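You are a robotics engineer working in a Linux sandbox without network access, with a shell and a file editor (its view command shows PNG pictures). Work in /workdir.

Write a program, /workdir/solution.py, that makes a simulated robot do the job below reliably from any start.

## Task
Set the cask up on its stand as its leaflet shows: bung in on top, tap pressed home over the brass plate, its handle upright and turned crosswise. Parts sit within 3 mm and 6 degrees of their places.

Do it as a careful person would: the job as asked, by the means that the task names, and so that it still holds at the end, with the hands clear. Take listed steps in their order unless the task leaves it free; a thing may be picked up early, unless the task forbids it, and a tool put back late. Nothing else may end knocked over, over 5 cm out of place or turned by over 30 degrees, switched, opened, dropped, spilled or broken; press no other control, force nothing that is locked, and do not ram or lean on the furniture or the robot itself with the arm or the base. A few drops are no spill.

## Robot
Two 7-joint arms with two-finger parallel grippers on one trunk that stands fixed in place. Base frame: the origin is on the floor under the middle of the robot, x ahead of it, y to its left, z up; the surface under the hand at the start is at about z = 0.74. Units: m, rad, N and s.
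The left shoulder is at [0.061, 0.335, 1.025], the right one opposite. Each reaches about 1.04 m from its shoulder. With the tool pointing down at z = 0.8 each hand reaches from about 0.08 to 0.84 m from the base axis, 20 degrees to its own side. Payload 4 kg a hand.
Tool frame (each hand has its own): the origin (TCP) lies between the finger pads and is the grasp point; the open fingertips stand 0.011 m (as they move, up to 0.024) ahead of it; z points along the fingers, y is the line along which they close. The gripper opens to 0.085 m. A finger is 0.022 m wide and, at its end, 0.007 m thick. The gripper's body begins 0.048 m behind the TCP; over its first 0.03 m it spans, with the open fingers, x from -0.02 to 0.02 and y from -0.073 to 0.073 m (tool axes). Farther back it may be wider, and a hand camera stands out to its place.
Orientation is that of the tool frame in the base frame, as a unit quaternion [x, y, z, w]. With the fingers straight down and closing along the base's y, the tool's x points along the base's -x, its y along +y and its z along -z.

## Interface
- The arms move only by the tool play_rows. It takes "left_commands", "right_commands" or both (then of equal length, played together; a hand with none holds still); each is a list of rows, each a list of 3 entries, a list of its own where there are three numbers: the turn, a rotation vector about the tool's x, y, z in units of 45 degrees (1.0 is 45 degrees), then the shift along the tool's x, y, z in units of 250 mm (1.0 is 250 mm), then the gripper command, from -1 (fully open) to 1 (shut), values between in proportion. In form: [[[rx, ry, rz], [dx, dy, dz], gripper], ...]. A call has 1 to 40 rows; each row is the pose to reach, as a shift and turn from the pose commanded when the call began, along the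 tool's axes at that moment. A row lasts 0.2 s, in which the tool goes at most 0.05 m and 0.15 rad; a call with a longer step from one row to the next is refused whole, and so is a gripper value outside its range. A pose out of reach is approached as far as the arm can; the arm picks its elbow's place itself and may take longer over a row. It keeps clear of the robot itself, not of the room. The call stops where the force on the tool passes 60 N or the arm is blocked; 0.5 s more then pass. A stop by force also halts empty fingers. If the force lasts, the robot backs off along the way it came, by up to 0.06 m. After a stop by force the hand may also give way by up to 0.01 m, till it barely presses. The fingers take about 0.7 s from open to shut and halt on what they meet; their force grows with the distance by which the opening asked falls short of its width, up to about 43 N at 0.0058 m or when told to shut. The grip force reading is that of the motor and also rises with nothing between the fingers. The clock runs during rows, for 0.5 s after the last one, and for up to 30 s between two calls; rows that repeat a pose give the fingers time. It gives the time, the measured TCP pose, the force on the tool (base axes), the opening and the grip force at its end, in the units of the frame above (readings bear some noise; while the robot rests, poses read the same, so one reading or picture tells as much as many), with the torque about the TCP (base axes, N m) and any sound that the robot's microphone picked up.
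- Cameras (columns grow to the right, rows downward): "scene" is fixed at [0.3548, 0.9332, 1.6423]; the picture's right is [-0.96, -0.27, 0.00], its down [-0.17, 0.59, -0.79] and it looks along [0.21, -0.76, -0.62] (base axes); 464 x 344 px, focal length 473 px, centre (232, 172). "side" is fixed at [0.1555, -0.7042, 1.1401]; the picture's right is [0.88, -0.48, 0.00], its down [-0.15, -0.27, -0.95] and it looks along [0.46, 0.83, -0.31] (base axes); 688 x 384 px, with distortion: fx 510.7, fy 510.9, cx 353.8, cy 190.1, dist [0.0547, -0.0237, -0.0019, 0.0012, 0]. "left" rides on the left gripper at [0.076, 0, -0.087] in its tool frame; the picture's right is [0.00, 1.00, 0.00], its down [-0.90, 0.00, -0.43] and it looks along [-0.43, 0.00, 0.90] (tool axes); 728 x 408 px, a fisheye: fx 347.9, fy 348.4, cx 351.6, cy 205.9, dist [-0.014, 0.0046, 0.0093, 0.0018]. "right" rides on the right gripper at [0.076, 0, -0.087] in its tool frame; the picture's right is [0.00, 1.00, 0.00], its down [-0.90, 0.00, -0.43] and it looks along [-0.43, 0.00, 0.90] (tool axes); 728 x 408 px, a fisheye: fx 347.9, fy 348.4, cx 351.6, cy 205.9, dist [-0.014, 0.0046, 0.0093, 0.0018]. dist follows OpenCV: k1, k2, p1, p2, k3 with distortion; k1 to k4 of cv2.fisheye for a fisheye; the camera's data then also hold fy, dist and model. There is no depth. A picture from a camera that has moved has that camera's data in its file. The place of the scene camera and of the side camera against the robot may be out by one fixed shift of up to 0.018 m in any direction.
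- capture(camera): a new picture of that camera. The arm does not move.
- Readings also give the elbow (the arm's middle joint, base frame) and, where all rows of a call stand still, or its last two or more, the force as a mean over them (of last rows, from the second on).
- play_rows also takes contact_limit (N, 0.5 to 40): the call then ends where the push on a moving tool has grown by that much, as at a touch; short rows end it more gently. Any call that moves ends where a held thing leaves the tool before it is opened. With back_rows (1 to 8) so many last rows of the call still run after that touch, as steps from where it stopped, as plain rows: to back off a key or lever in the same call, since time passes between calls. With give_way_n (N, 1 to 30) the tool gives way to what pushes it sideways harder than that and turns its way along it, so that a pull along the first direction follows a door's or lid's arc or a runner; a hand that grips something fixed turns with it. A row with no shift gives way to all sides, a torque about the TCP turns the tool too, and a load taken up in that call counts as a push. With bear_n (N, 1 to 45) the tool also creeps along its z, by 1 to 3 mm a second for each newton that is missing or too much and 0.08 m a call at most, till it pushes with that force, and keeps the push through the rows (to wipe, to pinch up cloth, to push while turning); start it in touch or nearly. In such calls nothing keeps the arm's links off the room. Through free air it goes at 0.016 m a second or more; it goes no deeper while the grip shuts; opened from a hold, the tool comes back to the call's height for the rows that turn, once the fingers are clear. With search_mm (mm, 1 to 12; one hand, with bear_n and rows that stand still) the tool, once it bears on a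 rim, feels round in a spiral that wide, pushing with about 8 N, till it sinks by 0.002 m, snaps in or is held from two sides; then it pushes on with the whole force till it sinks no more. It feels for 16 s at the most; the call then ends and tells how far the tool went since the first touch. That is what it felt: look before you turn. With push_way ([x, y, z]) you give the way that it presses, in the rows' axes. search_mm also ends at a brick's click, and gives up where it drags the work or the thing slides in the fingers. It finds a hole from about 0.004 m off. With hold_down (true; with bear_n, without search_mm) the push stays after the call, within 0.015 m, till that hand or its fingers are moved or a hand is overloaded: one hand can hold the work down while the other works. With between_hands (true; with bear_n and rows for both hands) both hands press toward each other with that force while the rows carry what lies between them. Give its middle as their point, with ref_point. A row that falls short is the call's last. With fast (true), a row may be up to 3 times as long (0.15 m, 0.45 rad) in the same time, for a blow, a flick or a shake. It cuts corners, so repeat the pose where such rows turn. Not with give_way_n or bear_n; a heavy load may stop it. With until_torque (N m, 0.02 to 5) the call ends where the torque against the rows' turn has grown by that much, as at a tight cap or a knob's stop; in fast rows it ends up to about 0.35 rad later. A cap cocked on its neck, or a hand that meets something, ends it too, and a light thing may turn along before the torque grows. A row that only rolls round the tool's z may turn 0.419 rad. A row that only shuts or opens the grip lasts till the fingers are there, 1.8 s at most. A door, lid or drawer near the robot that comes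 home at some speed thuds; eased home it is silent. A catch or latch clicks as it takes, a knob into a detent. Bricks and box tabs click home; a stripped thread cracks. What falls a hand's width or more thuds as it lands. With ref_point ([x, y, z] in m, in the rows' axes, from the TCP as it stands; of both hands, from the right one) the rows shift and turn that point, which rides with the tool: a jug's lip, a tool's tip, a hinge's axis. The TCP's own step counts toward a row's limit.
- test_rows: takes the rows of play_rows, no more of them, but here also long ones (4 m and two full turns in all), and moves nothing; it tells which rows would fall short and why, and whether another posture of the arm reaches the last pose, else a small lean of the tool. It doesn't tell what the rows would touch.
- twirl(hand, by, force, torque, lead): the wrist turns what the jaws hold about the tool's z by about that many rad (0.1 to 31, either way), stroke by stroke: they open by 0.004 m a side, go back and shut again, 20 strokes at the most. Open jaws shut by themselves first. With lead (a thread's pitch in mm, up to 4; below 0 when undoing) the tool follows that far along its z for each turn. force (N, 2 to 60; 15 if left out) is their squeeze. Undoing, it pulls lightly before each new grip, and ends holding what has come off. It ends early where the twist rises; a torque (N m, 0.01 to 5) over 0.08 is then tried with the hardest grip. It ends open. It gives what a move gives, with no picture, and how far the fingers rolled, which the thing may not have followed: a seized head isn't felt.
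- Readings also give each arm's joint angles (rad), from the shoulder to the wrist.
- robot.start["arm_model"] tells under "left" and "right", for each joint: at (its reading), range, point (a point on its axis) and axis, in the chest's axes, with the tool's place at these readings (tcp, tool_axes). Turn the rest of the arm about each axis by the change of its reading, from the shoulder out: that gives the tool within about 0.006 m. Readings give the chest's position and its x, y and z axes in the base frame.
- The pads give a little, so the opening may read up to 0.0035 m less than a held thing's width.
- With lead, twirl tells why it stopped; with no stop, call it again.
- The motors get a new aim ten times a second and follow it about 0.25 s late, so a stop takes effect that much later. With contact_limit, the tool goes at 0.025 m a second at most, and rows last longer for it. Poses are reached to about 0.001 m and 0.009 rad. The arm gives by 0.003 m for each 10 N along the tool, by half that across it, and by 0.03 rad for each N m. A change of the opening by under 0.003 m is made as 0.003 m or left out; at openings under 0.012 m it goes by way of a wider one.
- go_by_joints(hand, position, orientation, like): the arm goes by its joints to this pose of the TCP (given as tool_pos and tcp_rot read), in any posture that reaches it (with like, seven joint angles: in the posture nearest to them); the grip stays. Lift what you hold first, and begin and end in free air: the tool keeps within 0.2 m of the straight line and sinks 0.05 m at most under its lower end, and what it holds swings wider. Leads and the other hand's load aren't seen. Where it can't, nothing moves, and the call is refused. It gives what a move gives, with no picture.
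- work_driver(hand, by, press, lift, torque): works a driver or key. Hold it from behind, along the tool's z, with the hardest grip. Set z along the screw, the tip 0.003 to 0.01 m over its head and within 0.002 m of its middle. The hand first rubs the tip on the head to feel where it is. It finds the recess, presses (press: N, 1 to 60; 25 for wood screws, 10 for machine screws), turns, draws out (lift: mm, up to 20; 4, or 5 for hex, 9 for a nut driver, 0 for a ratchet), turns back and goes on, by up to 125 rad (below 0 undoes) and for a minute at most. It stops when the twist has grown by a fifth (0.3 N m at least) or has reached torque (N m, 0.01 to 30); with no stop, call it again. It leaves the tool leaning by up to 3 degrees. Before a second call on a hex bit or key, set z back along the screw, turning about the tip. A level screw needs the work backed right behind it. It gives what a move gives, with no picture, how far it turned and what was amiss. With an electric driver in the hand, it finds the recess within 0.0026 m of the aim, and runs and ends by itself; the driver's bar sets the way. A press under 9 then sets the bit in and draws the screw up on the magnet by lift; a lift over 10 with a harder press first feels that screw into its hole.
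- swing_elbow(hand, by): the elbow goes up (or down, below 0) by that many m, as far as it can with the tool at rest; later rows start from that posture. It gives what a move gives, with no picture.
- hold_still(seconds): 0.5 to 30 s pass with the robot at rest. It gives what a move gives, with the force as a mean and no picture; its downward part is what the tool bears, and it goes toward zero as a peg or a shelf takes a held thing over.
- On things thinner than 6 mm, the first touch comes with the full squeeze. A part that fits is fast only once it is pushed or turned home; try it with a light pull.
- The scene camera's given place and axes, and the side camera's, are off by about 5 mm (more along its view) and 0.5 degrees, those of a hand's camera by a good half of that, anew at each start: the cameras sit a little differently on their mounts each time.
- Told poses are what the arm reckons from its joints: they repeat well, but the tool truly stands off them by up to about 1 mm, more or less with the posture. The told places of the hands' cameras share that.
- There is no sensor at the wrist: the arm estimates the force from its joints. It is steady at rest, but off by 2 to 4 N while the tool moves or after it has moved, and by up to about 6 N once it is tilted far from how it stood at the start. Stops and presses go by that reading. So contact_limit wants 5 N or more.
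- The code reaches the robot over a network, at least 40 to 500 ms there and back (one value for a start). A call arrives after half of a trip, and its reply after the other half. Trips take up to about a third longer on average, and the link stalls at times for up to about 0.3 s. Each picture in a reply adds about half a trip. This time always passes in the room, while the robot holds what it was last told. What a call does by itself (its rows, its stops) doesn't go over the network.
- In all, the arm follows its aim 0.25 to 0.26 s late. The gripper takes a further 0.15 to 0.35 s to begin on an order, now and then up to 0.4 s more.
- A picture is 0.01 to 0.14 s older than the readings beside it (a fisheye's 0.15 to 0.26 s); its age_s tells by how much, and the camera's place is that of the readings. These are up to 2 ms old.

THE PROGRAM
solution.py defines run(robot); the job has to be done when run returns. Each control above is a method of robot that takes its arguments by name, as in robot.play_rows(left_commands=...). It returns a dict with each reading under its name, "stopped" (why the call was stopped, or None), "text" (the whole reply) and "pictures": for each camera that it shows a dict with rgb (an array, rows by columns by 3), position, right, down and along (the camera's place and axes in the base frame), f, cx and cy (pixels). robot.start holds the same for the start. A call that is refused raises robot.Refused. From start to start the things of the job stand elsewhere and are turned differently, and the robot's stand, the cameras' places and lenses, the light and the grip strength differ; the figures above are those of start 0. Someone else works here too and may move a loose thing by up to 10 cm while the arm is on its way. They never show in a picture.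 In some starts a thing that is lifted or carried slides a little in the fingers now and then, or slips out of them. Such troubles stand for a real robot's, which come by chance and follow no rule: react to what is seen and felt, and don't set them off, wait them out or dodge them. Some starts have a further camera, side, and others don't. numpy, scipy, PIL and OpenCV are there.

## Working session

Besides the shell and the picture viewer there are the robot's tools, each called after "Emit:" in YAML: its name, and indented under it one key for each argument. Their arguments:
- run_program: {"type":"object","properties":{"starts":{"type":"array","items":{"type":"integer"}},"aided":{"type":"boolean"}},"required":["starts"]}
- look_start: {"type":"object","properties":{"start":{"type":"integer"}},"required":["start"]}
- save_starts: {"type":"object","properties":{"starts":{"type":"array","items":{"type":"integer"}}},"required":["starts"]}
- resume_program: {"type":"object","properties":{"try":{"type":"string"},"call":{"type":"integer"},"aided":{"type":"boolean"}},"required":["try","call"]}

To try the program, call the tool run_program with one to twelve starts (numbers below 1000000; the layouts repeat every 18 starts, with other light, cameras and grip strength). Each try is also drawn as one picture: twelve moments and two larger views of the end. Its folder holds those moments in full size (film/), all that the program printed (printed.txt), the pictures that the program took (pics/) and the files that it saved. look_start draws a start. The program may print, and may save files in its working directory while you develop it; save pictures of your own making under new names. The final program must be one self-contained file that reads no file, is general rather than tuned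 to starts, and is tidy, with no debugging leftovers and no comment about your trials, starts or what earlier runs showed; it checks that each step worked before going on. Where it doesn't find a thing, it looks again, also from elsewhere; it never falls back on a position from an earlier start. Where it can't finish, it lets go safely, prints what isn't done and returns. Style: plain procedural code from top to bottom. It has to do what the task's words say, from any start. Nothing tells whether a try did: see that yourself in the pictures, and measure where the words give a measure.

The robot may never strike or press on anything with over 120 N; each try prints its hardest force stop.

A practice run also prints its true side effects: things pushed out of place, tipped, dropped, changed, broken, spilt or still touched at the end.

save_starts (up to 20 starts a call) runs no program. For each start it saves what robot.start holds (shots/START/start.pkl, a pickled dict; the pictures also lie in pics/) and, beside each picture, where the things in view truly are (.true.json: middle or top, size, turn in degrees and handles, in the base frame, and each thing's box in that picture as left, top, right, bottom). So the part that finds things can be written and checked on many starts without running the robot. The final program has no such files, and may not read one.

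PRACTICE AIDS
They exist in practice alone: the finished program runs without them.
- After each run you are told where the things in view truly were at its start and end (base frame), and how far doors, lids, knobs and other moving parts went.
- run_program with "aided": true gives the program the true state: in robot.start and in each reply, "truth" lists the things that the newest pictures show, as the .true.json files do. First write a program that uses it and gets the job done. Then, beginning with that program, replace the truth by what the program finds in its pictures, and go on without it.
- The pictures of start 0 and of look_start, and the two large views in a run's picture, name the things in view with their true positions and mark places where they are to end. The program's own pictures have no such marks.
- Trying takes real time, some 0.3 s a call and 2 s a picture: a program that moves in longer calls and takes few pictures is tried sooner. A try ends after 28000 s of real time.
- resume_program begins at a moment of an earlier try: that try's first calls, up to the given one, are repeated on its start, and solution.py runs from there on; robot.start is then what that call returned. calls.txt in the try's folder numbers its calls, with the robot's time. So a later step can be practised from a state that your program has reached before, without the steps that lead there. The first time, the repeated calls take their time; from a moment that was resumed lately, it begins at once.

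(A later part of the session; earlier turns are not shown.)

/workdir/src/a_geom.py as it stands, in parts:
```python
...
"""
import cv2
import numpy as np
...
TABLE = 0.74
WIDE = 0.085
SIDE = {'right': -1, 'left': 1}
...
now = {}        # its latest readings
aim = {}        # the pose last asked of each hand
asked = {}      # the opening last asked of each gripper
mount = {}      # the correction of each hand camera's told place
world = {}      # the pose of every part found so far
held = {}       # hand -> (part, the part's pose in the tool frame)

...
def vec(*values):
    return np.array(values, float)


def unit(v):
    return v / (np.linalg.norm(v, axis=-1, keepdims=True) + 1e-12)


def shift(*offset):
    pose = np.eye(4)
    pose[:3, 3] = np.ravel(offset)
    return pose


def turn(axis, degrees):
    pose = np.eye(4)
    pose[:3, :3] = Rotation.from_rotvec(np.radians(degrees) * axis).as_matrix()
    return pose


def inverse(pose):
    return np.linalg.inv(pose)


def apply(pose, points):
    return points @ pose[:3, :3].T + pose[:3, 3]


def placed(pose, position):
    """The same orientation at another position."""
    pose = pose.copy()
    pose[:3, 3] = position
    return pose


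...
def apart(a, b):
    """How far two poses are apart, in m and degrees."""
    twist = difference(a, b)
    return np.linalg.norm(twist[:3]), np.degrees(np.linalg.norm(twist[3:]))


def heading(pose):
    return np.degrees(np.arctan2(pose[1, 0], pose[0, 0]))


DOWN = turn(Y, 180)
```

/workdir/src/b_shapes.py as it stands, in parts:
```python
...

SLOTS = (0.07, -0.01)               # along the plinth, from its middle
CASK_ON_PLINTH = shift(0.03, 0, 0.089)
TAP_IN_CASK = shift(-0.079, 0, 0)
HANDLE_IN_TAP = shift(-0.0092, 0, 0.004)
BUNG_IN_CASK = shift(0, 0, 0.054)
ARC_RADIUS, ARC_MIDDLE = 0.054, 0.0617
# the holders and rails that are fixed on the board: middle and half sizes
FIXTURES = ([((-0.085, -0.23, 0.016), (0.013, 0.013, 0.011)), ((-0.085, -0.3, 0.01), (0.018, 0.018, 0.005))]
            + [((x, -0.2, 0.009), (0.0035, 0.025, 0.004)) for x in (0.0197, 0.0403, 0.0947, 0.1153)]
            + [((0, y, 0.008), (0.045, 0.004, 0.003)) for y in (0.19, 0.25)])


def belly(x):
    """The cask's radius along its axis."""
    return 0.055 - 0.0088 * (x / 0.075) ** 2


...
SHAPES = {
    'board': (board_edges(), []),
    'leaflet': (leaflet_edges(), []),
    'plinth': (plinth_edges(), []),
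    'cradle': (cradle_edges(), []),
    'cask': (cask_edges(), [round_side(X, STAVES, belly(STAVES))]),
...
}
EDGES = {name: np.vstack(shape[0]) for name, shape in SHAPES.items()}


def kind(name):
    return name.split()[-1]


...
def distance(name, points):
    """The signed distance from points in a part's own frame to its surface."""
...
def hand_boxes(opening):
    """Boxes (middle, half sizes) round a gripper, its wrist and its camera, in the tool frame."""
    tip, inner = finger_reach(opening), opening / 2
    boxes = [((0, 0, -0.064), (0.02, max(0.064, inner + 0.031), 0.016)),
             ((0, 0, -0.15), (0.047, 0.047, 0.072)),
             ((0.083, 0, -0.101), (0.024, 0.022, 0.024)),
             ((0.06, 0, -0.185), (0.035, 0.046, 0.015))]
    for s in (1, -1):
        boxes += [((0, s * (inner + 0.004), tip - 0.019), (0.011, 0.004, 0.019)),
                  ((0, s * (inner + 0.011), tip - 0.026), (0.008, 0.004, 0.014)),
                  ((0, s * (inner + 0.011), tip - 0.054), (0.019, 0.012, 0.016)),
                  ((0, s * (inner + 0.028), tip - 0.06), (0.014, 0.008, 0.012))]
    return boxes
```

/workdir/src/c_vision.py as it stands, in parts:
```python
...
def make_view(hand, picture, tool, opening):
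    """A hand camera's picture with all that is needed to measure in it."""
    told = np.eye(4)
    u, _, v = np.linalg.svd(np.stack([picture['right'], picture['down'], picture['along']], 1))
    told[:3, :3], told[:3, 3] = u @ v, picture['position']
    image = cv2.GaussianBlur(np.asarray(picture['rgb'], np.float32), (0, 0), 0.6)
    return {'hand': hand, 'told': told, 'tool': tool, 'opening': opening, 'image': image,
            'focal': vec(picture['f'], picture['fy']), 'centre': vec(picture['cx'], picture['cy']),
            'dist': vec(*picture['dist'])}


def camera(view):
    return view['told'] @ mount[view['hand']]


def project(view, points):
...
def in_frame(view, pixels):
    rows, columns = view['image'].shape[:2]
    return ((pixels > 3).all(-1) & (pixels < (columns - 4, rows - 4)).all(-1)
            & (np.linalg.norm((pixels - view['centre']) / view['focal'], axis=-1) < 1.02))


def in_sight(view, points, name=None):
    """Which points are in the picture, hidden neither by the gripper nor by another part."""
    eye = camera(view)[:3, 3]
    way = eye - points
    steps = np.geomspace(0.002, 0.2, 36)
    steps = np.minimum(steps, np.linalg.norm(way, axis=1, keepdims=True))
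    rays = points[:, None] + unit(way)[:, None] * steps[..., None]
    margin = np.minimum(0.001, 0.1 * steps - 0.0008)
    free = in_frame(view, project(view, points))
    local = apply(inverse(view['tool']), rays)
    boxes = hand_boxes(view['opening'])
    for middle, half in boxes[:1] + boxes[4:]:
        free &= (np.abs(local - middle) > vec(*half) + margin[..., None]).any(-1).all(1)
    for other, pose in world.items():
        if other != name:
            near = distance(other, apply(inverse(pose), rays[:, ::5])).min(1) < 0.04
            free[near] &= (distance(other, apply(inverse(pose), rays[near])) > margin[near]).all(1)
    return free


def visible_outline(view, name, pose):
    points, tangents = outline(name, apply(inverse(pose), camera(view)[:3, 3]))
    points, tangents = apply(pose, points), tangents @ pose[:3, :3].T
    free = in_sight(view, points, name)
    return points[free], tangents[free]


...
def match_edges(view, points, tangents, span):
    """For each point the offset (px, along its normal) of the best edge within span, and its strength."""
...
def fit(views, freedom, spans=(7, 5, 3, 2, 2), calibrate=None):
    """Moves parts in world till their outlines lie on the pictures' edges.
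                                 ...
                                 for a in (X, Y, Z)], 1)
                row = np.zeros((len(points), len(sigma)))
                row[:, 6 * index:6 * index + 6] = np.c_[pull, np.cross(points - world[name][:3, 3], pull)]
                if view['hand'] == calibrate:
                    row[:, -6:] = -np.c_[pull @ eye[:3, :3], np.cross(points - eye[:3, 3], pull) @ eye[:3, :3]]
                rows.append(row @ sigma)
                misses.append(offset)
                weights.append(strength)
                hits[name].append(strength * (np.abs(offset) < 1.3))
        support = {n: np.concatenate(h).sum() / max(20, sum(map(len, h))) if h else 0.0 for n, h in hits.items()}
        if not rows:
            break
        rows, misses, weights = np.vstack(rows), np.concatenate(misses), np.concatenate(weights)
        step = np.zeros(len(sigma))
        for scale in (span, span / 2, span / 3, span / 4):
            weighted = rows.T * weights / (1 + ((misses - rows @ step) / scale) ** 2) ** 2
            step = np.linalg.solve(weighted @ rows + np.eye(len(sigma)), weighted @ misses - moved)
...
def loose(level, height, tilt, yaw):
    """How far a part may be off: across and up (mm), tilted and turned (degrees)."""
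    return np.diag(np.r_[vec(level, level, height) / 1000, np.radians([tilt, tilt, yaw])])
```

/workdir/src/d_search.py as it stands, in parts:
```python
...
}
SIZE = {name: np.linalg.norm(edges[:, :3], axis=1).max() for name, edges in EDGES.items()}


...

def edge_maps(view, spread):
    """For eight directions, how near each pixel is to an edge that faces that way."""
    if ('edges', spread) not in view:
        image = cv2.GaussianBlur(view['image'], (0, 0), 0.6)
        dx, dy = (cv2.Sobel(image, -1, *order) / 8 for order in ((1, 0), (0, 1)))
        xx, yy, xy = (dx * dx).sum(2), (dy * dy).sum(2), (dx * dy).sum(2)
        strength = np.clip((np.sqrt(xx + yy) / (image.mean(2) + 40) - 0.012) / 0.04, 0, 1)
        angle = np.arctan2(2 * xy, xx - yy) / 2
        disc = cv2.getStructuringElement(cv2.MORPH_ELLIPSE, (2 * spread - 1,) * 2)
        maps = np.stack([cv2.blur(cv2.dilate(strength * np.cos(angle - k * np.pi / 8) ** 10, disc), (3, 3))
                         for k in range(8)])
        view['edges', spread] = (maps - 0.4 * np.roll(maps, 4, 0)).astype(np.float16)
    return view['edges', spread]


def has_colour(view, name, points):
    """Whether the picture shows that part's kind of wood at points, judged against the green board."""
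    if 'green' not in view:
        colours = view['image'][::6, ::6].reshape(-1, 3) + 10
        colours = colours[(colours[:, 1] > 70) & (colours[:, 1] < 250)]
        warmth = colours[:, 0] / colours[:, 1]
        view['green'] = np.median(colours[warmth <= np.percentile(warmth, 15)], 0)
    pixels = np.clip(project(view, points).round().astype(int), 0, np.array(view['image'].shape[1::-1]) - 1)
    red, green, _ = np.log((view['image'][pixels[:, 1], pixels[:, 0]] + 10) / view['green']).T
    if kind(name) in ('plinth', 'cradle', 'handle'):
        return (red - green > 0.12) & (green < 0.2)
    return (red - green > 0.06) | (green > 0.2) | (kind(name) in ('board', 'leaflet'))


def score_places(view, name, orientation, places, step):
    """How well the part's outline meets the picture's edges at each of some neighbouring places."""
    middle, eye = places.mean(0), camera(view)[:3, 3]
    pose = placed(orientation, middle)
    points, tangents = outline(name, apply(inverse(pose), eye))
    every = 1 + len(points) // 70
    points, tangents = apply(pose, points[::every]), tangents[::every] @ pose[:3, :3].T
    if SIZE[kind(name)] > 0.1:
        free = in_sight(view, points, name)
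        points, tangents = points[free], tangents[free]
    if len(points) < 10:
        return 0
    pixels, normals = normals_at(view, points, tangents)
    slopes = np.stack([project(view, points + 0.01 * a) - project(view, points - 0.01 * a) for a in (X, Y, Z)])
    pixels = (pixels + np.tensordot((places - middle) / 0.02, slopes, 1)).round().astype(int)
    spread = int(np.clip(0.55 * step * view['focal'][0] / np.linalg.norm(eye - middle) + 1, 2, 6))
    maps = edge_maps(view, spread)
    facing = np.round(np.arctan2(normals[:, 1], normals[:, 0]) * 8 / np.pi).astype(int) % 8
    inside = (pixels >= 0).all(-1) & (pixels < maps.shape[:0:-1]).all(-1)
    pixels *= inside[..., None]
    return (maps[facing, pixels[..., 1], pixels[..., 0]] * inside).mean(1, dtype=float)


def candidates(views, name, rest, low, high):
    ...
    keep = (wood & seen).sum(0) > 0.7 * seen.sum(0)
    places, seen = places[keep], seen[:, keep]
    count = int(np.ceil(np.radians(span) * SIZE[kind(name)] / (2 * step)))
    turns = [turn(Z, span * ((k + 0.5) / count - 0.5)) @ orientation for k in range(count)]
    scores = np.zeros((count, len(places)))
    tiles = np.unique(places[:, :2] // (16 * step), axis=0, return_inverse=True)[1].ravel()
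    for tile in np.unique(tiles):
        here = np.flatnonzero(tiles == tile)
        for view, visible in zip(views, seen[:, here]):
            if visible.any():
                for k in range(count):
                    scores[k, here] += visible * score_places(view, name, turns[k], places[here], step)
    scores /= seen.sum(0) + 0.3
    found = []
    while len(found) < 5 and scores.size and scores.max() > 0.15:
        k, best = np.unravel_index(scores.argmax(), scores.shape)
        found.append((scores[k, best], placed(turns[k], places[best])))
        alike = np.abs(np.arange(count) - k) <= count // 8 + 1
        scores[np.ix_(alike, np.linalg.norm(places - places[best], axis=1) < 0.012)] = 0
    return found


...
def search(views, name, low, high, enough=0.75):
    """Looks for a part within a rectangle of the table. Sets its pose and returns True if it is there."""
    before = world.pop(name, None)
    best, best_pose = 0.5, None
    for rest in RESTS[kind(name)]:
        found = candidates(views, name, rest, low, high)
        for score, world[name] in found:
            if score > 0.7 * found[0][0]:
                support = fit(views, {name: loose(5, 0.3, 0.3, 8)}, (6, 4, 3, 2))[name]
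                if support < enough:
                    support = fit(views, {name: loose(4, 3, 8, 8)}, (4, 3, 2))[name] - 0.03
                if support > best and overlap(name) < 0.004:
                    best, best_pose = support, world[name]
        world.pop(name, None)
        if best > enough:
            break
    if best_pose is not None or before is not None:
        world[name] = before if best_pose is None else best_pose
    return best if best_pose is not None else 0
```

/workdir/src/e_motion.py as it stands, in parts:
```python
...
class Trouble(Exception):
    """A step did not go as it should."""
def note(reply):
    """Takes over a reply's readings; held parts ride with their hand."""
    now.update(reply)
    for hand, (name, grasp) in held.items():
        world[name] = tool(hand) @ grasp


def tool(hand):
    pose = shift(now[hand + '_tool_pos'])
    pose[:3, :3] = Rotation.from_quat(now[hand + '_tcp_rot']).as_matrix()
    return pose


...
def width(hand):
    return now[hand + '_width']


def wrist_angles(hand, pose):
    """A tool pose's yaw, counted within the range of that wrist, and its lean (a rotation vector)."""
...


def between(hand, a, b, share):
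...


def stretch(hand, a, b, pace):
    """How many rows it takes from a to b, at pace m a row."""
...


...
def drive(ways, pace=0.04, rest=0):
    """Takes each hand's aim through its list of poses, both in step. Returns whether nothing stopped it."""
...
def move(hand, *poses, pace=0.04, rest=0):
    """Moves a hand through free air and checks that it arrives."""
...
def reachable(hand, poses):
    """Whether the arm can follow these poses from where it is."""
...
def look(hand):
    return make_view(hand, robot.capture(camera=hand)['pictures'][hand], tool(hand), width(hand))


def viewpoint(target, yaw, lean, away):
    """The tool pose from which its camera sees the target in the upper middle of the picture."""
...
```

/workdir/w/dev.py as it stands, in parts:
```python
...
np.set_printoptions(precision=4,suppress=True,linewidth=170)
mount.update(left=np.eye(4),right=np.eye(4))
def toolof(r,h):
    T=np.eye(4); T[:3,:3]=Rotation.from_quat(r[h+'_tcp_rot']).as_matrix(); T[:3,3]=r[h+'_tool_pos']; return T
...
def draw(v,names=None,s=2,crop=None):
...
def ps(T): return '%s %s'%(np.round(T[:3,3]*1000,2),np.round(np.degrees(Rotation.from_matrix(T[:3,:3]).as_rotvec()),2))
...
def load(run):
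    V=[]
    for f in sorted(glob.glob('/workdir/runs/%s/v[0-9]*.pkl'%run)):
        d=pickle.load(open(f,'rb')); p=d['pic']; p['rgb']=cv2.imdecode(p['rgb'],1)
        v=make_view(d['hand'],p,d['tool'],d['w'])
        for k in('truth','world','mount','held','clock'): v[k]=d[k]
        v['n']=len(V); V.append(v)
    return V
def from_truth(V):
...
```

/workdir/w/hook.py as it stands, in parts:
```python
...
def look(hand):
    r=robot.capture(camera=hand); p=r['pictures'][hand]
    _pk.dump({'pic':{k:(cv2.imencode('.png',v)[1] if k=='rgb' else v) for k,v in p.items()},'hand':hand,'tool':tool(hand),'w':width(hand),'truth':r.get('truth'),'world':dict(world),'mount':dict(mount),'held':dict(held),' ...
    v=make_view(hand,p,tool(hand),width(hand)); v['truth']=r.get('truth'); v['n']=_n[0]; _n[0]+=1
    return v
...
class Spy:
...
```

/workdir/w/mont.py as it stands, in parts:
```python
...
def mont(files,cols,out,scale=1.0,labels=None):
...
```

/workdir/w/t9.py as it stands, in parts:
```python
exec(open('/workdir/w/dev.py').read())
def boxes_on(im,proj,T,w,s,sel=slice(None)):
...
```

View /workdir/w/m1.png

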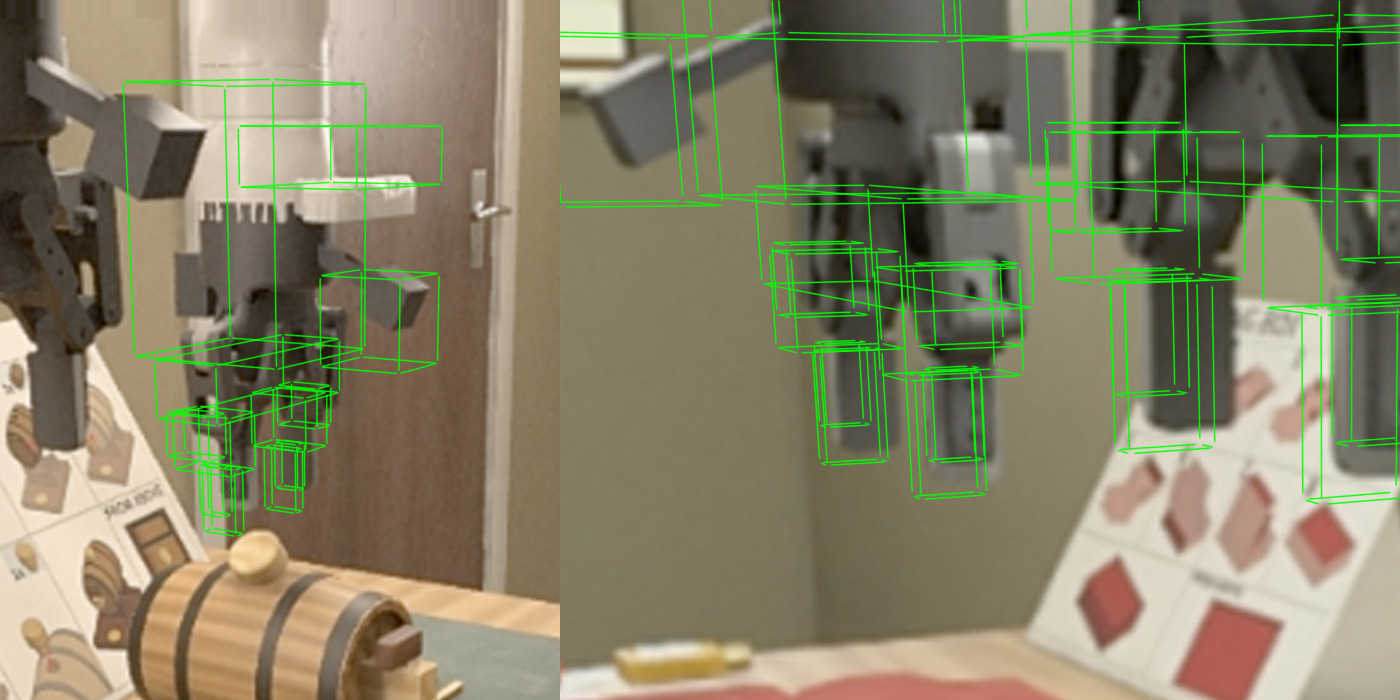

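```bash
cd /workdir; python3 - <<'E'
def R(a,b):
    global s
    assert a in s,a
    s=s.replace(a,b)
p='src/b_shapes.py'; s=open(p).read()
R("((0.06, 0, -0.185), (0.035, 0.046, 0.015))","((0.06, 0, -0.17), (0.035, 0.046, 0.025))")
R("BUNG_IN_CASK = shift(0, 0, 0.054)","BUNG_IN_CASK = shift(0, 0, 0.056)")
a=s.index("SLOTS = "); b=s.index("ARC_RADIUS, ARC")
s=s[:a]+'''SLOTS = (0.07, -0.01)
# the leaflet's steps: each part, what it goes into and its place there
STEPS = {
    'first cradle': ('plinth', shift(SLOTS[0], 0, 0.027)),
    'second cradle': ('plinth', shift(SLOTS[1], 0, 0.027)),
    'cask': ('plinth', shift(0.03, 0, 0.089)),
    'tap': ('cask', shift(-0.0785, 0, 0)),
    'handle': ('tap', shift(-0.0092, 0, 0.004)),
    'bung': ('cask', shift(0, 0, 0.056)),
}
# which way a part goes in, and how far
ENTRY = {'cradle': (-Z, 0.013), 'tap': (X, 0.019), 'handle': (-Z, 0.032), 'bung': (-Z, 0.013)}
# the turns that leave a part looking the same
TWINS = {'cradle': [np.eye(4), turn(Z, 180)], 'cask': [np.eye(4)], 'tap': [np.eye(4), turn(X, 180)],
         'handle': [np.eye(4), turn(Z, 180)], 'bung': [turn(Z, a) for a in range(0, 360, 45)]}
'''+s[b:]
open(p,'w').write(s.rstrip('\n')+'\n')

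p='src/c_vision.py'; s=open(p).read()
R("""'opening': opening, 'image': image,
""","""'opening': opening, 'image': image,
            'carried': {name: world[name] for name, _, _ in held.values()},
""")
R("for other, pose in world.items():\n        if other != name:\n            near","for other, pose in {**world, **view['carried']}.items():\n        if other != name:\n            near")
open(p,'w').write(s)

p='src/a_geom.py'; s=open(p).read()
R("# hand -> (part, the part's pose in the tool frame)","# hand -> (part, the part's pose in the tool frame, its width between the pads)")
open(p,'w').write(s)

p='src/e_motion.py'; s=open(p).read()
R("for hand, (name, grasp) in held.items():","for hand, (name, grasp, _) in held.items():")
open(p,'w').write(s)

p='src/d_search.py'; s=open(p).read()
R("""    if SIZE[kind(name)] > 0.1:
        free""","""    total = len(points)
    if SIZE[kind(name)] > 0.1:
        free""")
R(".mean(1, dtype=float)",".sum(1, dtype=float) / max(len(points), total / 2)")
R('''Sets its pose and returns True if it is there."""''','''Sets its pose and returns the fit's support, or 0."""''')
s+='''

def find_roll(views):
    """Rolls the cask's pose till its bung hole lies on the dark spot. Returns whether that shows."""
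    spots = vec(*[(x, 0, 0.055) for x in (0, 0.005, -0.005, 0.016, -0.016)], (0, 0.006, 0.0547), (0, -0.006, 0.0547))
    shades = {}
    for angle in range(-180, 180, 3):
        pose = world['cask'] @ turn(X, angle)
        points, seen = apply(pose, spots), []
        for view in views:
            facing = unit(camera(view)[:3, 3] - points[0]) @ pose[:3, 2] > 0.3
            if facing and in_sight(view, points, 'cask').all():
                column, row = project(view, points).round().astype(int).T
                red = view['image'][row, column, 0]
                seen.append(red[[0, 1, 2, 5, 6]].mean() / (red[3:5].min() + 1))
        if seen:
            shades[angle] = np.mean(seen)
    dark = [a for a in shades if shades[a] < min(0.65, min(shades.values()) + 0.08)]
    if dark:
        world['cask'] = world['cask'] @ turn(X, min(dark, key=lambda a: abs(a - np.median(dark))))
    return bool(dark)


def refit(views, name, freedom, enough=0.55):
    """Corrects a part's pose from pictures. Returns False, changing nothing, if it is not there."""
    before, results = world[name], []
    for spans in ((5, 3, 2, 2), (14, 10, 6, 4, 2, 2)):
        world[name] = before
        support = fit(views, {name: freedom}, spans)[name]
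        if name == 'cask' and support > 0.4 and find_roll(views):
            support = fit(views, {name: freedom}, (4, 3, 2, 2))[name]
        results.append((support - 0.02 * len(results), world[name]))
        if support > 0.85:
            break
    support, pose = max(results, key=lambda result: result[0])
    world[name] = pose if support > enough else before
    return support > enough
'''
open(p,'w').write(s)
E
cat > src/f_room.py <<'E'


# ---------------------------------------------------------------- keeping clear

@cache
def hand_points(millimetres):
    """Points on the surface of a hand with that opening."""
    points = []
    for middle, half in hand_boxes(millimetres / 1000):
        step = 0.005 if max(half) < 0.02 else 0.016
        lattice = np.stack(np.meshgrid(*[np.linspace(-1, 1, 2 + int(2 * h / step)) for h in half]), -1).reshape(-1, 3)
        points.append(middle + lattice[np.abs(lattice).max(1) > 0.999] * half)
    return np.vstack(points)


def gaps(pose, opening, ignore=(), load=None):
    """The room between a hand at this pose (with a load: its name and grasp) and each thing."""
    points = hand_points(round(opening * 1000))
    if load:
        points = np.vstack([points, apply(load[1], EDGES[kind(load[0])][:, :3])])
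    points = apply(pose, points)
    room = {'table': points[:, 2].min() - TABLE}
    for name, place in world.items():
        if name not in ignore:
            near = points[points[:, 2] < 0.81] if name in ('board', 'plinth') else points
            if SIZE[kind(name)] < 0.1:
                near = points[np.linalg.norm(points - place[:3, 3], axis=1) < SIZE[kind(name)] + 0.03]
            room[name] = distance(name, apply(inverse(place), near)).min() if len(near) else 0.03
    return room


def tightness(*rooms):
    """A cost for passing close to things; infinite where the hand would touch one."""
    least = [min(room.get(name, 1) for room in rooms) for name in set().union(*rooms)]
    return np.inf if min(least) < 0.001 else sum(3 * max(0, 1 - gap / 0.007) ** 2 for gap in least)


def room_for(hand, pose):
    load = held.get(hand)
    return min(gaps(pose, width(hand) if load else max(width(hand), asked[hand]), load[:1] if load else (), load).values())


def route(hand, start, end):
    """The lowest way from start to end that rises, crosses clear of everything and comes down."""
    top = max(start[2, 3], end[2, 3])
    for height in np.arange(top, max(top, 1.0) + 0.01, 0.02):
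        a, b = (placed(pose, (pose[0, 3], pose[1, 3], height)) for pose in (start, end))
        count = stretch(hand, a, b, 0.025)
        if all(room_for(hand, between(hand, a, b, k / count)) > 0.014 for k in range(count + 1)):
            break
    return [a, b, end]


def travel(hand, end, pace=0.04):
    """Takes a hand over the parts to a pose, by another posture of the arm if need be."""
    way = route(hand, aim[hand], end)
    if reachable(hand, way):
        move(hand, *way, pace=pace, rest=1)
        return
    high = [placed(pose, (pose[0, 3], pose[1, 3], max(pose[2, 3], 1.0))) for pose in (aim[hand], end)]
    way = [high[0], parking(hand), high[1], end]
    if not reachable(hand, way):
        raise Trouble('the %s hand cannot get where it is needed' % hand)
    move(hand, *way, pace=pace, rest=1)


def parking(hand):
    return shift(0.4, 0.05 + 0.38 * SIDE[hand], 1.06) @ turn(Z, 70 * SIDE[hand]) @ DOWN


def park(hand):
    if apart(aim[hand], parking(hand))[0] > 0.01:
        move(hand, *route(hand, aim[hand], parking(hand))[:2], parking(hand))


def other(hand):
    return 'left' if hand == 'right' else 'right'
E
cat > src/g_find.py <<'E'


# ---------------------------------------------------------------- looking round

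def look_at(hand, target, yaw, lean, away):
    """A list with one picture of the target, or an empty one if the hand cannot get there."""
    pose = viewpoint(target, yaw, lean, away)
    while room_for(hand, pose) < 0.025 and pose[2, 3] < 1.1:
        pose = shift(0, 0, 0.02) @ pose
    way = route(hand, aim[hand], pose)
    if not reachable(hand, way):
        return []
    park(other(hand))
    move(hand, *way, rest=2)
    return [look(hand)]


def look_round(target, away):
    """Pictures of a spot from three sides."""
    hand = next(iter(held), 'right' if target[1] < world['board'][1, 3] + 0.1 else 'left')
    views = []
    for yaw, lean in sorted(((15, 5), (95, 0), (175, -15)),
                            key=lambda v: abs(v[0] - abs(wrist_angles(hand, aim[hand])[0]))):
        views += look_at(hand, target, yaw * SIDE[hand], lean, away)
    return views


def on_board(x, y, z=0.015):
    return apply(world['board'], vec(x, y, z))


def find(name, views=(), near=None):
    """Finds a part: in the given pictures, then in new ones near its last place, then all over the table."""
    everywhere = on_board(-0.22, -0.48), on_board(0.28, 0.48)
    views, support = list(views), 0
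    nearby = (near - 0.15, near + 0.15) if near is not None else everywhere
    if views:
        support = search(views, name, *nearby)
    spots = ([] if near is None else [near]) + [on_board(0, y) for y in (-0.26, 0.26, 0)]
    for spot in spots:
        if support > 0.72:
            break
        views += look_round(world[name][:3, 3] if support > 0.6 and spot is spots[0] else spot, 0.3)
        support = search(views, name, *(nearby if spot is near else everywhere))
    if support < 0.55:
        world.pop(name, None)
        raise Trouble('the %s is nowhere to be seen' % name)
    if name == 'cask':
        refit(views, name, loose(3, 1, 5, 3))


def find_board():
    """Finds the board with the plinth on it, from above."""
    for x, height in ((0.37, 1.09), (0.3, 1.12), (0.45, 1.1)):
        drive({hand: [shift(x, 0.05 + 0.19 * side, height) @ turn(Z, 8 * side) @ DOWN]
               for hand, side in SIDE.items()}, rest=2)
        views = [look(hand) for hand in SIDE]
        if search(views, 'plinth', (0.25, -0.25), (0.75, 0.35), 0.5):
            middle = world['plinth'][:3, 3]
            if search(views, 'board', middle - 0.02, middle + 0.02, 0.5) or search(views, 'board', middle - 0.12, middle + 0.12, 0.5):
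                return views
    raise Trouble('the board and the plinth are nowhere to be seen')


def calibrate(hand, views):
    """Corrects a hand camera's mount from its pictures of the plinth and the board."""
    own = [view for view in views if view['hand'] == hand]
    for name, height in (('board', 0.005), ('plinth', 0.019)):
        world[name] = shift(*world[name][:2, 3], TABLE + height) @ turn(Z, heading(world[name]))
    fit(own, {'plinth': loose(5, 0, 0, 2), 'board': loose(5, 0.3, 0, 2)}, (12, 9, 6, 4, 3, 2, 2), calibrate=hand)


def survey():
    """Calibrates both hand cameras and finds every part."""
    views = find_board()
    for hand, x, y, yaw, lean, away in (
            ('left', 0.06, 0.1, 10, 20, 0.42), ('left', 0, 0.04, 90, 0, 0.3), ('left', 0, 0.04, 170, -10, 0.3),
            ('right', 0.06, -0.16, -10, 20, 0.4), ('right', 0.02, -0.22, -90, 0, 0.33),
            ('right', 0.06, -0.22, -180, -15, 0.33), ('right', 0, 0, -170, -10, 0.26),
            ('right', 0, 0, -90, 0, 0.26), ('right', 0, 0, -10, 0, 0.26)):
        views += look_at(hand, on_board(x, y), yaw, lean, away)
    for hand in ('left', 'right'):
        calibrate(hand, views)
    if search(views, 'leaflet', on_board(0.18, -0.25), on_board(0.36, 0.25), 0.6) < 0.6:
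        world['leaflet'] = world['board'] @ shift(0.22, 0, -0.005)
    usual = {'cask': (0, 0.22), 'first cradle': (0.105, -0.2), 'second cradle': (0.03, -0.2), 'tap': (-0.089, -0.16)}
    missing = [name for name, place in usual.items()
               if search(views, name, on_board(*place) - 0.012, on_board(*place) + 0.012) < 0.7]
    for name in missing:
        world.pop(name, None)
    for name in missing + ['bung', 'handle']:
        if search(views, name, on_board(-0.17, -0.39), on_board(0.17, 0.39)) < 0.72:
            find(name, views)
    refit(views, 'cask', loose(3, 1, 5, 3))
E
sed -i 's/^import cv2/from functools import cache\nimport heapq\n\nimport cv2/' src/a_geom.py
cat > w/e6.py <<'E'
def run(r):
    global robot
    robot=Spy(r); note(r.start)
    for h in SIDE: aim[h]=tool(h); asked[h]=WIDE; mount[h]=np.eye(4)
    t=time.time()
    try: survey()
    except Trouble as e: print('TROUBLE',e)
    print('%.0f s robot, %.0f s real'%(now['clock'],time.time()-t)); errors()
E
cat >> w/hook.py <<'E'
import time
TRUE={}
def truth_now():
    out={}
    for t in robot.capture(camera='scene').get('truth') or []:
        if t['name'] in('cask cradle','small oak cask','tap handle','wooden bung','wooden cask tap','cask plinth','cask leaflet'): out.setdefault(t['name'].split()[-1],[]).append(t)
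    return out
def errors(names=None):
    T=truth_now(); o=[]
    for n in names or world:
        if kind(n) in T and n in world:
            P=world[n]@shift(0.0965,0,0.133) if n=='leaflet' else world[n]
            t=min(T[kind(n)],key=lambda t:np.linalg.norm(P[:3,3]-t['centre']))
            o.append('%s %s %.0f'%(n[:6],np.round((P[:3,3]-t['centre'])*1000,1).tolist(),(heading(P)-t['yaw'])%180-90 if n!='bung' else 0))
    print('  err',' | '.join(o))
_search=search
def search(views,name,*a,**k):
    t=time.time(); s=_search(views,name,*a,**k); print('  search %s: %.2f (%d views, %.0fs)'%(name,s,len(views),time.time()-t)); return s
E
w/mk.sh w/hook.py w/e6.py
```

```text
(no output)
```

Emit:
run_program:
  starts: [4,9]
  aided: true

```text
start 4: the program ran to its end; ended at 83 s after 33 calls; force stops 0; side effects: none; picture: runs/016_start4/film.png
truly, at the start (base frame, m): cask cradle middle [0.589, -0.2, 0.781], turned -90.0 degrees; cask cradle middle [0.664, -0.2, 0.781], turned -90.0 degrees; small oak cask middle [0.559, 0.22, 0.803], turned -90.0 degrees; tap handle middle [0.732, -0.173, 0.765], turned -171.0 degrees; wooden bung middle [0.519, -0.279, 0.765], turned -152.0 degrees; wooden cask tap middle [0.47, -0.16, 0.761], turned -90.0 degrees; cask plinth middle [0.559, 0.0, 0.759], turned -90.0 degrees; cask work board middle [0.559, 0.0, 0.756], turned -90.0 degrees
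truly, at the end (base frame, m): cask cradle middle [0.589, -0.2, 0.781], turned -90.0 degrees; cask cradle middle [0.664, -0.2, 0.781], turned -90.0 degrees; small oak cask middle [0.559, 0.22, 0.803], turned -90.0 degrees; tap handle middle [0.732, -0.173, 0.765], turned -171.0 degrees; wooden bung middle [0.519, -0.279, 0.765], turned -152.0 degrees; wooden cask tap middle [0.47, -0.16, 0.761], turned -90.0 degrees; cask plinth middle [0.559, 0.0, 0.759], turned -90.0 degrees; cask work board middle [0.559, 0.0, 0.756], turned -90.0 degrees; cask leaflet middle [0.932, 0.055, 0.873], turned -102.0 degrees
  search plinth: 0.76 (2 views, 2s)
  search board: 0.75 (2 views, 0s)
  search leaflet: 0.63 (11 views, 7s)
  search cask: 0.93 (11 views, 2s)
  search first cradle: 0.88 (11 views, 1s)
  search second cradle: 0.91 (11 views, 1s)
  search tap: 0.90 (11 views, 2s)
  search bung: 0.93 (11 views, 8s)
  search handle: 0.85 (11 views, 12s)
52 s robot, 61 s real
  err plinth [-0.4, -0.2, 0.0] 0 | leafle [5.2, -1.4, 0.7] 0 | cask [-0.5, 0.3, 0.7] -0 | first  [-0.2, -0.1, -0.1] 0 | second [-0.3, -0.0, 0.1] 0 | tap [-0.2, -0.1, -0.3] 0 | bung [-0.2, -0.1, -0.3] 0 | handle [-0.1, -0.2, 0.0] -1

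start 9: the program ran to its end; ended at 312 s after 82 calls; force stops 0; side effects: none; picture: runs/016_start9/film.png
truly, at the start (base frame, m): cask cradle middle [0.489, -0.25, 0.781], turned -90.0 degrees; cask cradle middle [0.564, -0.25, 0.781], turned -90.0 degrees; small oak cask middle [0.459, 0.17, 0.803], turned -90.0 degrees; tap handle middle [0.314, -0.067, 0.775], turned -109.0 degrees; wooden bung middle [0.605, -0.224, 0.765], turned -53.0 degrees; wooden cask tap middle [0.37, -0.21, 0.761], turned -90.0 degrees; cask plinth middle [0.459, -0.05, 0.759], turned -90.0 degrees; cask work board middle [0.459, -0.05, 0.756], turned -90.0 degrees; cask leaflet middle [0.827, 0.062, 0.873], turned -94.0 degrees
truly, at the end (base frame, m): cask cradle middle [0.489, -0.25, 0.781], turned -90.0 degrees; cask cradle middle [0.564, -0.25, 0.781], turned -90.0 degrees; small oak cask middle [0.459, 0.17, 0.803], turned -90.0 degrees; tap handle middle [0.314, -0.067, 0.775], turned -109.0 degrees; wooden bung middle [0.605, -0.224, 0.765], turned -53.0 degrees; wooden cask tap middle [0.37, -0.21, 0.761], turned -90.0 degrees; cask plinth middle [0.459, -0.05, 0.759], turned -90.0 degrees; cask work board middle [0.459, -0.05, 0.756], turned -90.0 degrees; chocolate carton middle [0.384, 0.695, 0.75], turned -90.0 degrees; sealed tea tin middle [0.504, 0.695, 0.751], turned -90.0 degrees; cask leaflet middle [0.827, 0.062, 0.873], turned -94.0 degrees
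  search plinth: 0.86 (2 views, 1s)
  search board: 0.75 (2 views, 0s)
  search leaflet: 0.76 (11 views, 8s)
  search cask: 0.89 (11 views, 1s)
  search first cradle: 0.84 (11 views, 1s)
  search second cradle: 0.90 (11 views, 1s)
  search tap: 0.75 (11 views, 2s)
  search bung: 0.63 (11 views, 43s)
  search bung: 0.63 (11 views, 90s)
  search bung: 0.71 (14 views, 113s)
  search bung: 0.76 (17 views, 28s)
  search handle: 0.65 (11 views, 70s)
  search handle: 0.65 (11 views, 129s)
  search handle: 0.68 (14 views, 165s)
  search handle: 0.64 (17 views, 179s)
  search handle: 0.70 (20 views, 206s)
281 s robot, 1155 s real
  err plinth [0.3, -1.7, 0.0] -0 | leafle [6.0, -2.5, 1.1] 0 | cask [0.4, -0.5, 0.3] -0 | first  [0.1, -1.3, -0.1] 0 | second [-0.0, -1.2, 0.3] 0 | tap [0.1, -1.4, 0.1] -1 | bung [-0.2, -1.5, -0.1] 0 | handle [-0.0, -1.5, 0.3] -0
```

```bash
cd /workdir; cat > w/t10.py <<'E'
exec(open('/workdir/w/dev.py').read().replace("[a-y]_","[a-d]_"))
V=load('016_start9'); mount.update(V[-1]['mount']); world.update(V[-1]['world']); T=from_truth(V)
print({h:ps(mount[h]) for h in mount})
world['handle']=shift(0,-0.0015,0)@T['handle']
for n in('plinth','bung','handle','tap'):
    o=[]
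    for v in V[:11]:
        P,Tn=visible_outline(v,n,world[n])
        if len(P)>10:
            q,nn,off,st=match_edges(v,P,Tn,3); o.append('%s%d: n%d st%.2f |o|%.1f'%(v['hand'][0],v['n'],len(P),st.mean(),np.median(abs(off))))
    print(n,*o,sep='  ')
mont([draw(V[i],s=4,crop=(n,45)) for i,n in((0,'bung'),(6,'bung'),(7,'bung'),(5,'tap'),(0,'handle'),(9,'handle'),(10,'handle'),(6,'tap'))],4,'w/m1.png')
E
python3 w/t10.py
```

```text
{'left': '[ 1.74 -0.81  2.38] [ 0.08 -0.11  0.29]', 'right': '[-2.88 -3.01 -5.8 ] [-0.19 -0.07  0.17]'}
plinth  r0: n253 st1.00 |o|0.3  l1: n269 st1.00 |o|0.5  l2: n253 st1.00 |o|0.8  l3: n232 st1.00 |o|1.0  l4: n232 st1.00 |o|1.2  r5: n268 st0.99 |o|0.3  r6: n29 st0.99 |o|0.1  r7: n262 st0.94 |o|0.3  r8: n232 st0.99 |o|0.3  r9: n232 st0.99 |o|0.2  r10: n232 st1.00 |o|0.2
bung  r0: n41 st0.85 |o|0.7  l1: n68 st0.99 |o|0.3  l2: n45 st0.96 |o|0.8  r5: n27 st0.92 |o|0.4  r6: n55 st0.99 |o|0.3  r7: n55 st1.00 |o|0.6  r8: n64 st0.94 |o|0.6  r9: n70 st0.33 |o|1.5  r10: n47 st0.29 |o|1.0
handle  r0: n50 st0.98 |o|0.5  l1: n77 st0.97 |o|0.4  l3: n79 st0.99 |o|1.8  l4: n80 st0.97 |o|1.6  r7: n82 st0.18 |o|0.9  r8: n82 st0.95 |o|0.5  r9: n78 st0.96 |o|0.3
tap  r0: n122 st0.95 |o|0.6  l1: n108 st0.99 |o|0.6  l2: n120 st0.99 |o|1.2  l4: n116 st0.98 |o|1.1  r5: n100 st0.95 |o|0.3  r6: n118 st0.96 |o|0.5  r7: n98 st0.98 |o|0.5  r8: n80 st0.46 |o|1.1  r9: n117 st0.79 |o|0.4  r10: n108 st1.00 |o|0.4
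```

View /workdir/w/m1.png

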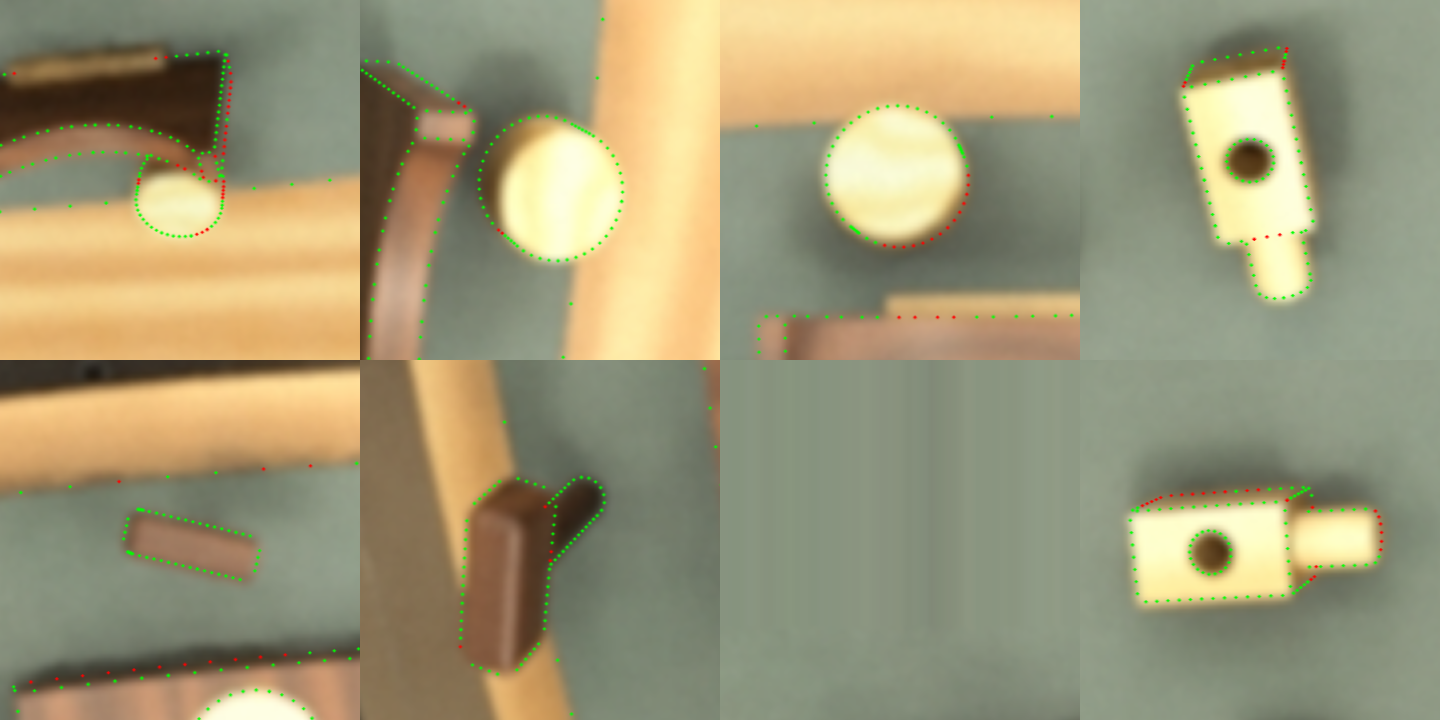

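```bash
cd /workdir; python3 - <<'E'
def R(a,b):
    global s
    assert a in s,a
    s=s.replace(a,b)
p='src/c_vision.py'; s=open(p).read()
a=s.index("def in_sight("); b=s.index("def visible_outline")
s=s[:a]+'''def in_sight(view, points, name=None):
    """Which points are in the picture, hidden neither by the gripper nor by another part."""
    eye = camera(view)[:3, 3]
    free = in_frame(view, project(view, points))
    to_tool = inverse(shift(bias[view['hand']]) @ view['tool'])
    start = apply(to_tool, eye)
    ways = apply(to_tool, points) - start + 1e-9
    boxes = np.array(hand_boxes(view['opening']))[[0, *range(4, 12)]]
    reach = np.sort([(boxes[:, 0] + side * (boxes[:, 1] + 0.0005) - start) / ways[:, None] for side in (1, -1)], 0)
    enter, leave = reach[0].max(2), reach[1].min(2)
    free &= ~((enter < leave) & (enter > 0) & (enter < 0.995)).any(1)
    ways = unit(eye - points)
    for other, pose in {**world, **view['carried']}.items():
        along = np.maximum(0, ((pose[:3, 3] - points) * ways).sum(1))
        near = free & (np.linalg.norm(points + along[:, None] * ways - pose[:3, 3], axis=1) < SIZE[kind(other)] + 0.003)
        if other != name and near.any():
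            steps = np.geomspace(0.002, 0.05, 10)
            if SIZE[kind(other)] < 0.1:
                steps = np.maximum(0.002, along[near, None] + np.linspace(-1, 1, 21) * SIZE[kind(other)])
            rays = points[near, None] + ways[near, None] * steps[..., None]
            free[near] = (distance(other, apply(inverse(pose), rays)) > np.minimum(0.001, 0.1 * steps - 0.0008)).all(1)
    return free


'''+s[b:]
R("return view['told'] @ mount[view['hand']]","return shift(bias[view['hand']]) @ view['told'] @ mount[view['hand']]")
R("np.abs(offset) < 1.3","np.abs(offset) < 1.5")
open(p,'w').write(s)
p='src/a_geom.py'; s=open(p).read()
R("mount = {} ","bias = {}       # the shift that makes each arm's readings agree with the right arm's\nmount = {} ")
open(p,'w').write(s)
p='src/b_shapes.py'; s=open(p).read()
R("for name, shape in SHAPES.items()}\n","for name, shape in SHAPES.items()}\nSIZE = {name: np.linalg.norm(edges[:, :3], axis=1).max() for name, edges in EDGES.items()}\n")
open(p,'w').write(s)
p='src/e_motion.py'; s=open(p).read()
R("pose = shift(now[hand + '_tool_pos'])","pose = shift(bias[hand] + now[hand + '_tool_pos'])")
R("""    return make_view(hand, robot.capture(camera=hand)['pictures'][hand], tool(hand), width(hand))""","""    picture = robot.capture(camera=hand)['pictures'][hand]
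    return make_view(hand, picture, shift(-bias[hand]) @ tool(hand), width(hand))""")
open(p,'w').write(s)
p='src/g_find.py'; s=open(p).read()
R("""    for hand in ('left', 'right'):
        calibrate(hand, views)
""","""    calibrate('left', views)
    by_left = world['plinth']
    calibrate('right', views)
    bias['left'] = world['plinth'][:3, 3] - by_left[:3, 3]
    aim['left'] = shift(bias['left']) @ aim['left']
""")
open(p,'w').write(s)
p='src/d_search.py'; s=open(p).read()
R("SIZE = {name: np.linalg.norm(edges[:, :3], axis=1).max() for name, edges in EDGES.items()}\n","")
a=s.index("def edge_maps"); b=s.index("def score_places")
s=s[:a]+'''def prepare(view):
    """Adds to a view what searching needs: edge strength and direction, busy spots, the board's green."""
    if 'green' in view:
        return
    image = cv2.GaussianBlur(view['image'], (0, 0), 0.6)
    dx, dy = (cv2.Sobel(image, -1, *order) / 8 for order in ((1, 0), (0, 1)))
    xx, yy, xy = (dx * dx).sum(2), (dy * dy).sum(2), (dx * dy).sum(2)
    strength = np.clip((np.sqrt(xx + yy) / (image.mean(2) + 40) - 0.012) / 0.04, 0, 1)
    angle = np.arctan2(2 * xy, xx - yy) / 2
    total, cosine, sine = (cv2.blur(strength * part, (61, 61)) for part in (1, np.cos(2 * angle), np.sin(2 * angle)))
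    colours = view['image'][::6, ::6].reshape(-1, 3) + 10
    colours = colours[(colours[:, 1] > min(70, colours[:, 1].mean())) & (colours[:, 1] < 262)]
    warmth = colours[:, 0] / colours[:, 1]
    view.update(strength=strength, angle=angle, busy=total - np.hypot(cosine, sine) > 0.03,
                green=np.median(colours[warmth <= np.percentile(warmth, 15)], 0))


def edge_maps(view, spread):
    """For eight directions, how near each pixel is to an edge that faces that way."""
    if ('edges', spread) not in view:
        disc = cv2.getStructuringElement(cv2.MORPH_ELLIPSE, (2 * spread - 1,) * 2)
        maps = [view['strength'] * np.cos(view['angle'] - k * np.pi / 8) ** 10 for k in range(8)]
        maps = np.stack([cv2.blur(cv2.dilate(one, disc), (3, 3)) for one in maps])
        view['edges', spread] = (100 * (maps - 0.4 * np.roll(maps, 4, 0))).astype(np.int8)
    return view['edges', spread]


def might_be(view, name, points):
    """Whether the picture shows that part's kind of wood at points, judged against the green board."""
    prepare(view)
    column, row = np.clip(project(view, points).round().astype(int), 0, np.array(view['busy'].shape[::-1]) - 1).T
    red, green, _ = np.log((view['image'][row, column] + 10) / view['green']).T
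    if kind(name) in ('board', 'leaflet'):
        return np.ones(len(points), bool)
    dark = (red - green > 0.12) & (green < 0.2)
    wood = dark if kind(name) in ('plinth', 'cradle', 'handle') else (red - green > 0.06) | (green > 0.2)
    return wood & (view['busy'][row, column] | (SIZE[kind(name)] > 0.07))


'''+s[b:]
R("has_colour(","might_be(")
R("/ max(len(points), total / 2)","/ (100 * max(len(points), total / 2))")
R("""        for view, visible in zip(views, seen[:, here]):
            if visible.any():
                for k in range(count):
                    scores[k, here] += visible * score_places(view, name, turns[k], places[here], step)
    scores /= seen.sum(0) + 0.3
""","""        away = vec(*[np.linalg.norm(camera(view)[:3, 3] - places[here[0]]) for view in views])
        best = np.argsort(-seen[:, here].mean(1) / away)[:4]
        for view, visible in zip([views[i] for i in best], seen[best][:, here]):
            if visible.any():
                for k in range(count):
                    scores[k, here] += visible * score_places(view, name, turns[k], places[here], step)
        scores[:, here] /= seen[best][:, here].sum(0) + 0.3
""")
open(p,'w').write(s)
p='w/hook.py'; s=open(p).read()
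R("'tool':tool(hand),","'tool':shift(-bias[hand])@tool(hand),'bias':dict(bias),")
R("make_view(hand,p,tool(hand),","make_view(hand,p,shift(-bias[hand])@tool(hand),")
open(p,'w').write(s)
p='w/dev.py'; s=open(p).read()
R("mount.update(left=np.eye(4),right=np.eye(4))\n","mount.update(left=np.eye(4),right=np.eye(4)); bias.update(left=np.zeros(3),right=np.zeros(3))\n")
R("        v['n']=len(V)","        v['bias']=d.get('bias',dict(bias)); v['carried']={x[0]:d['world'][x[0]] for x in d['held'].values()}\n        v['n']=len(V)")
s+='''
def state(v):
    for a,k in((world,'world'),(mount,'mount'),(held,'held'),(bias,'bias')): a.clear(); a.update(v[k])
'''
open(p,'w').write(s)
E
cat > w/replay.py <<'E'
"""offline: run survey() on saved survey views"""
exec(open('/workdir/w/dev.py').read())
_s=search
def search(views,name,*a,**k):
    t=time.time(); s=_s(views,name,*a,**k); LOG.append('%s %.2f/%.0fs'%(name[:6],s,time.time()-t)); return s
for run in sys.argv[1:]:
    V=load(run)[:11]; T=from_truth(V); Q=list(V); LOG=[]; world.clear(); held.clear()
    mount.update(left=np.eye(4),right=np.eye(4)); bias.update(left=np.zeros(3),right=np.zeros(3)); aim.update(left=np.eye(4),right=np.eye(4))
    drive=lambda *a,**k:None; look=lambda h:Q.pop(0); look_at=lambda *a:[Q.pop(0)] if Q else []
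    try: survey()
    except Trouble as e: LOG.append(str(e))
    T['first cradle']=T.get('far cradle'); T['second cradle']=T.get('near cradle')
    print(run,(bias['left']*1000).round(1),*LOG,'| err',*['%s %.1f'%(n[:4],1000*apart(T[n],world[n])[0]) for n in world if T.get(n) is not None])
E
python3 w/replay.py 016_start9 016_start4
```

```text
016_start9 [ 0.6 -2.   0. ] plinth 0.89/1s board 0.80/0s leafle 0.82/3s cask 0.95/1s first  0.59/3s second 0.93/0s tap 0.89/1s first  0.88/3s bung 0.83/2s handle 0.95/4s | err plin 1.8 boar 1.6 leaf 7.1 cask 1.8 seco 1.6 tap 1.6 firs 1.8 bung 1.7 hand 1.6
016_start4 [ 0.2 -1.1  0. ] plinth 0.91/1s board 0.85/0s leafle 0.83/3s cask 0.96/1s first  0.95/1s second 0.92/0s tap 0.94/1s bung 0.94/3s handle 0.96/4s | err plin 0.4 boar 0.2 leaf 25.7 cask 0.9 firs 0.4 seco 0.4 tap 0.4 bung 0.3 hand 0.3
```

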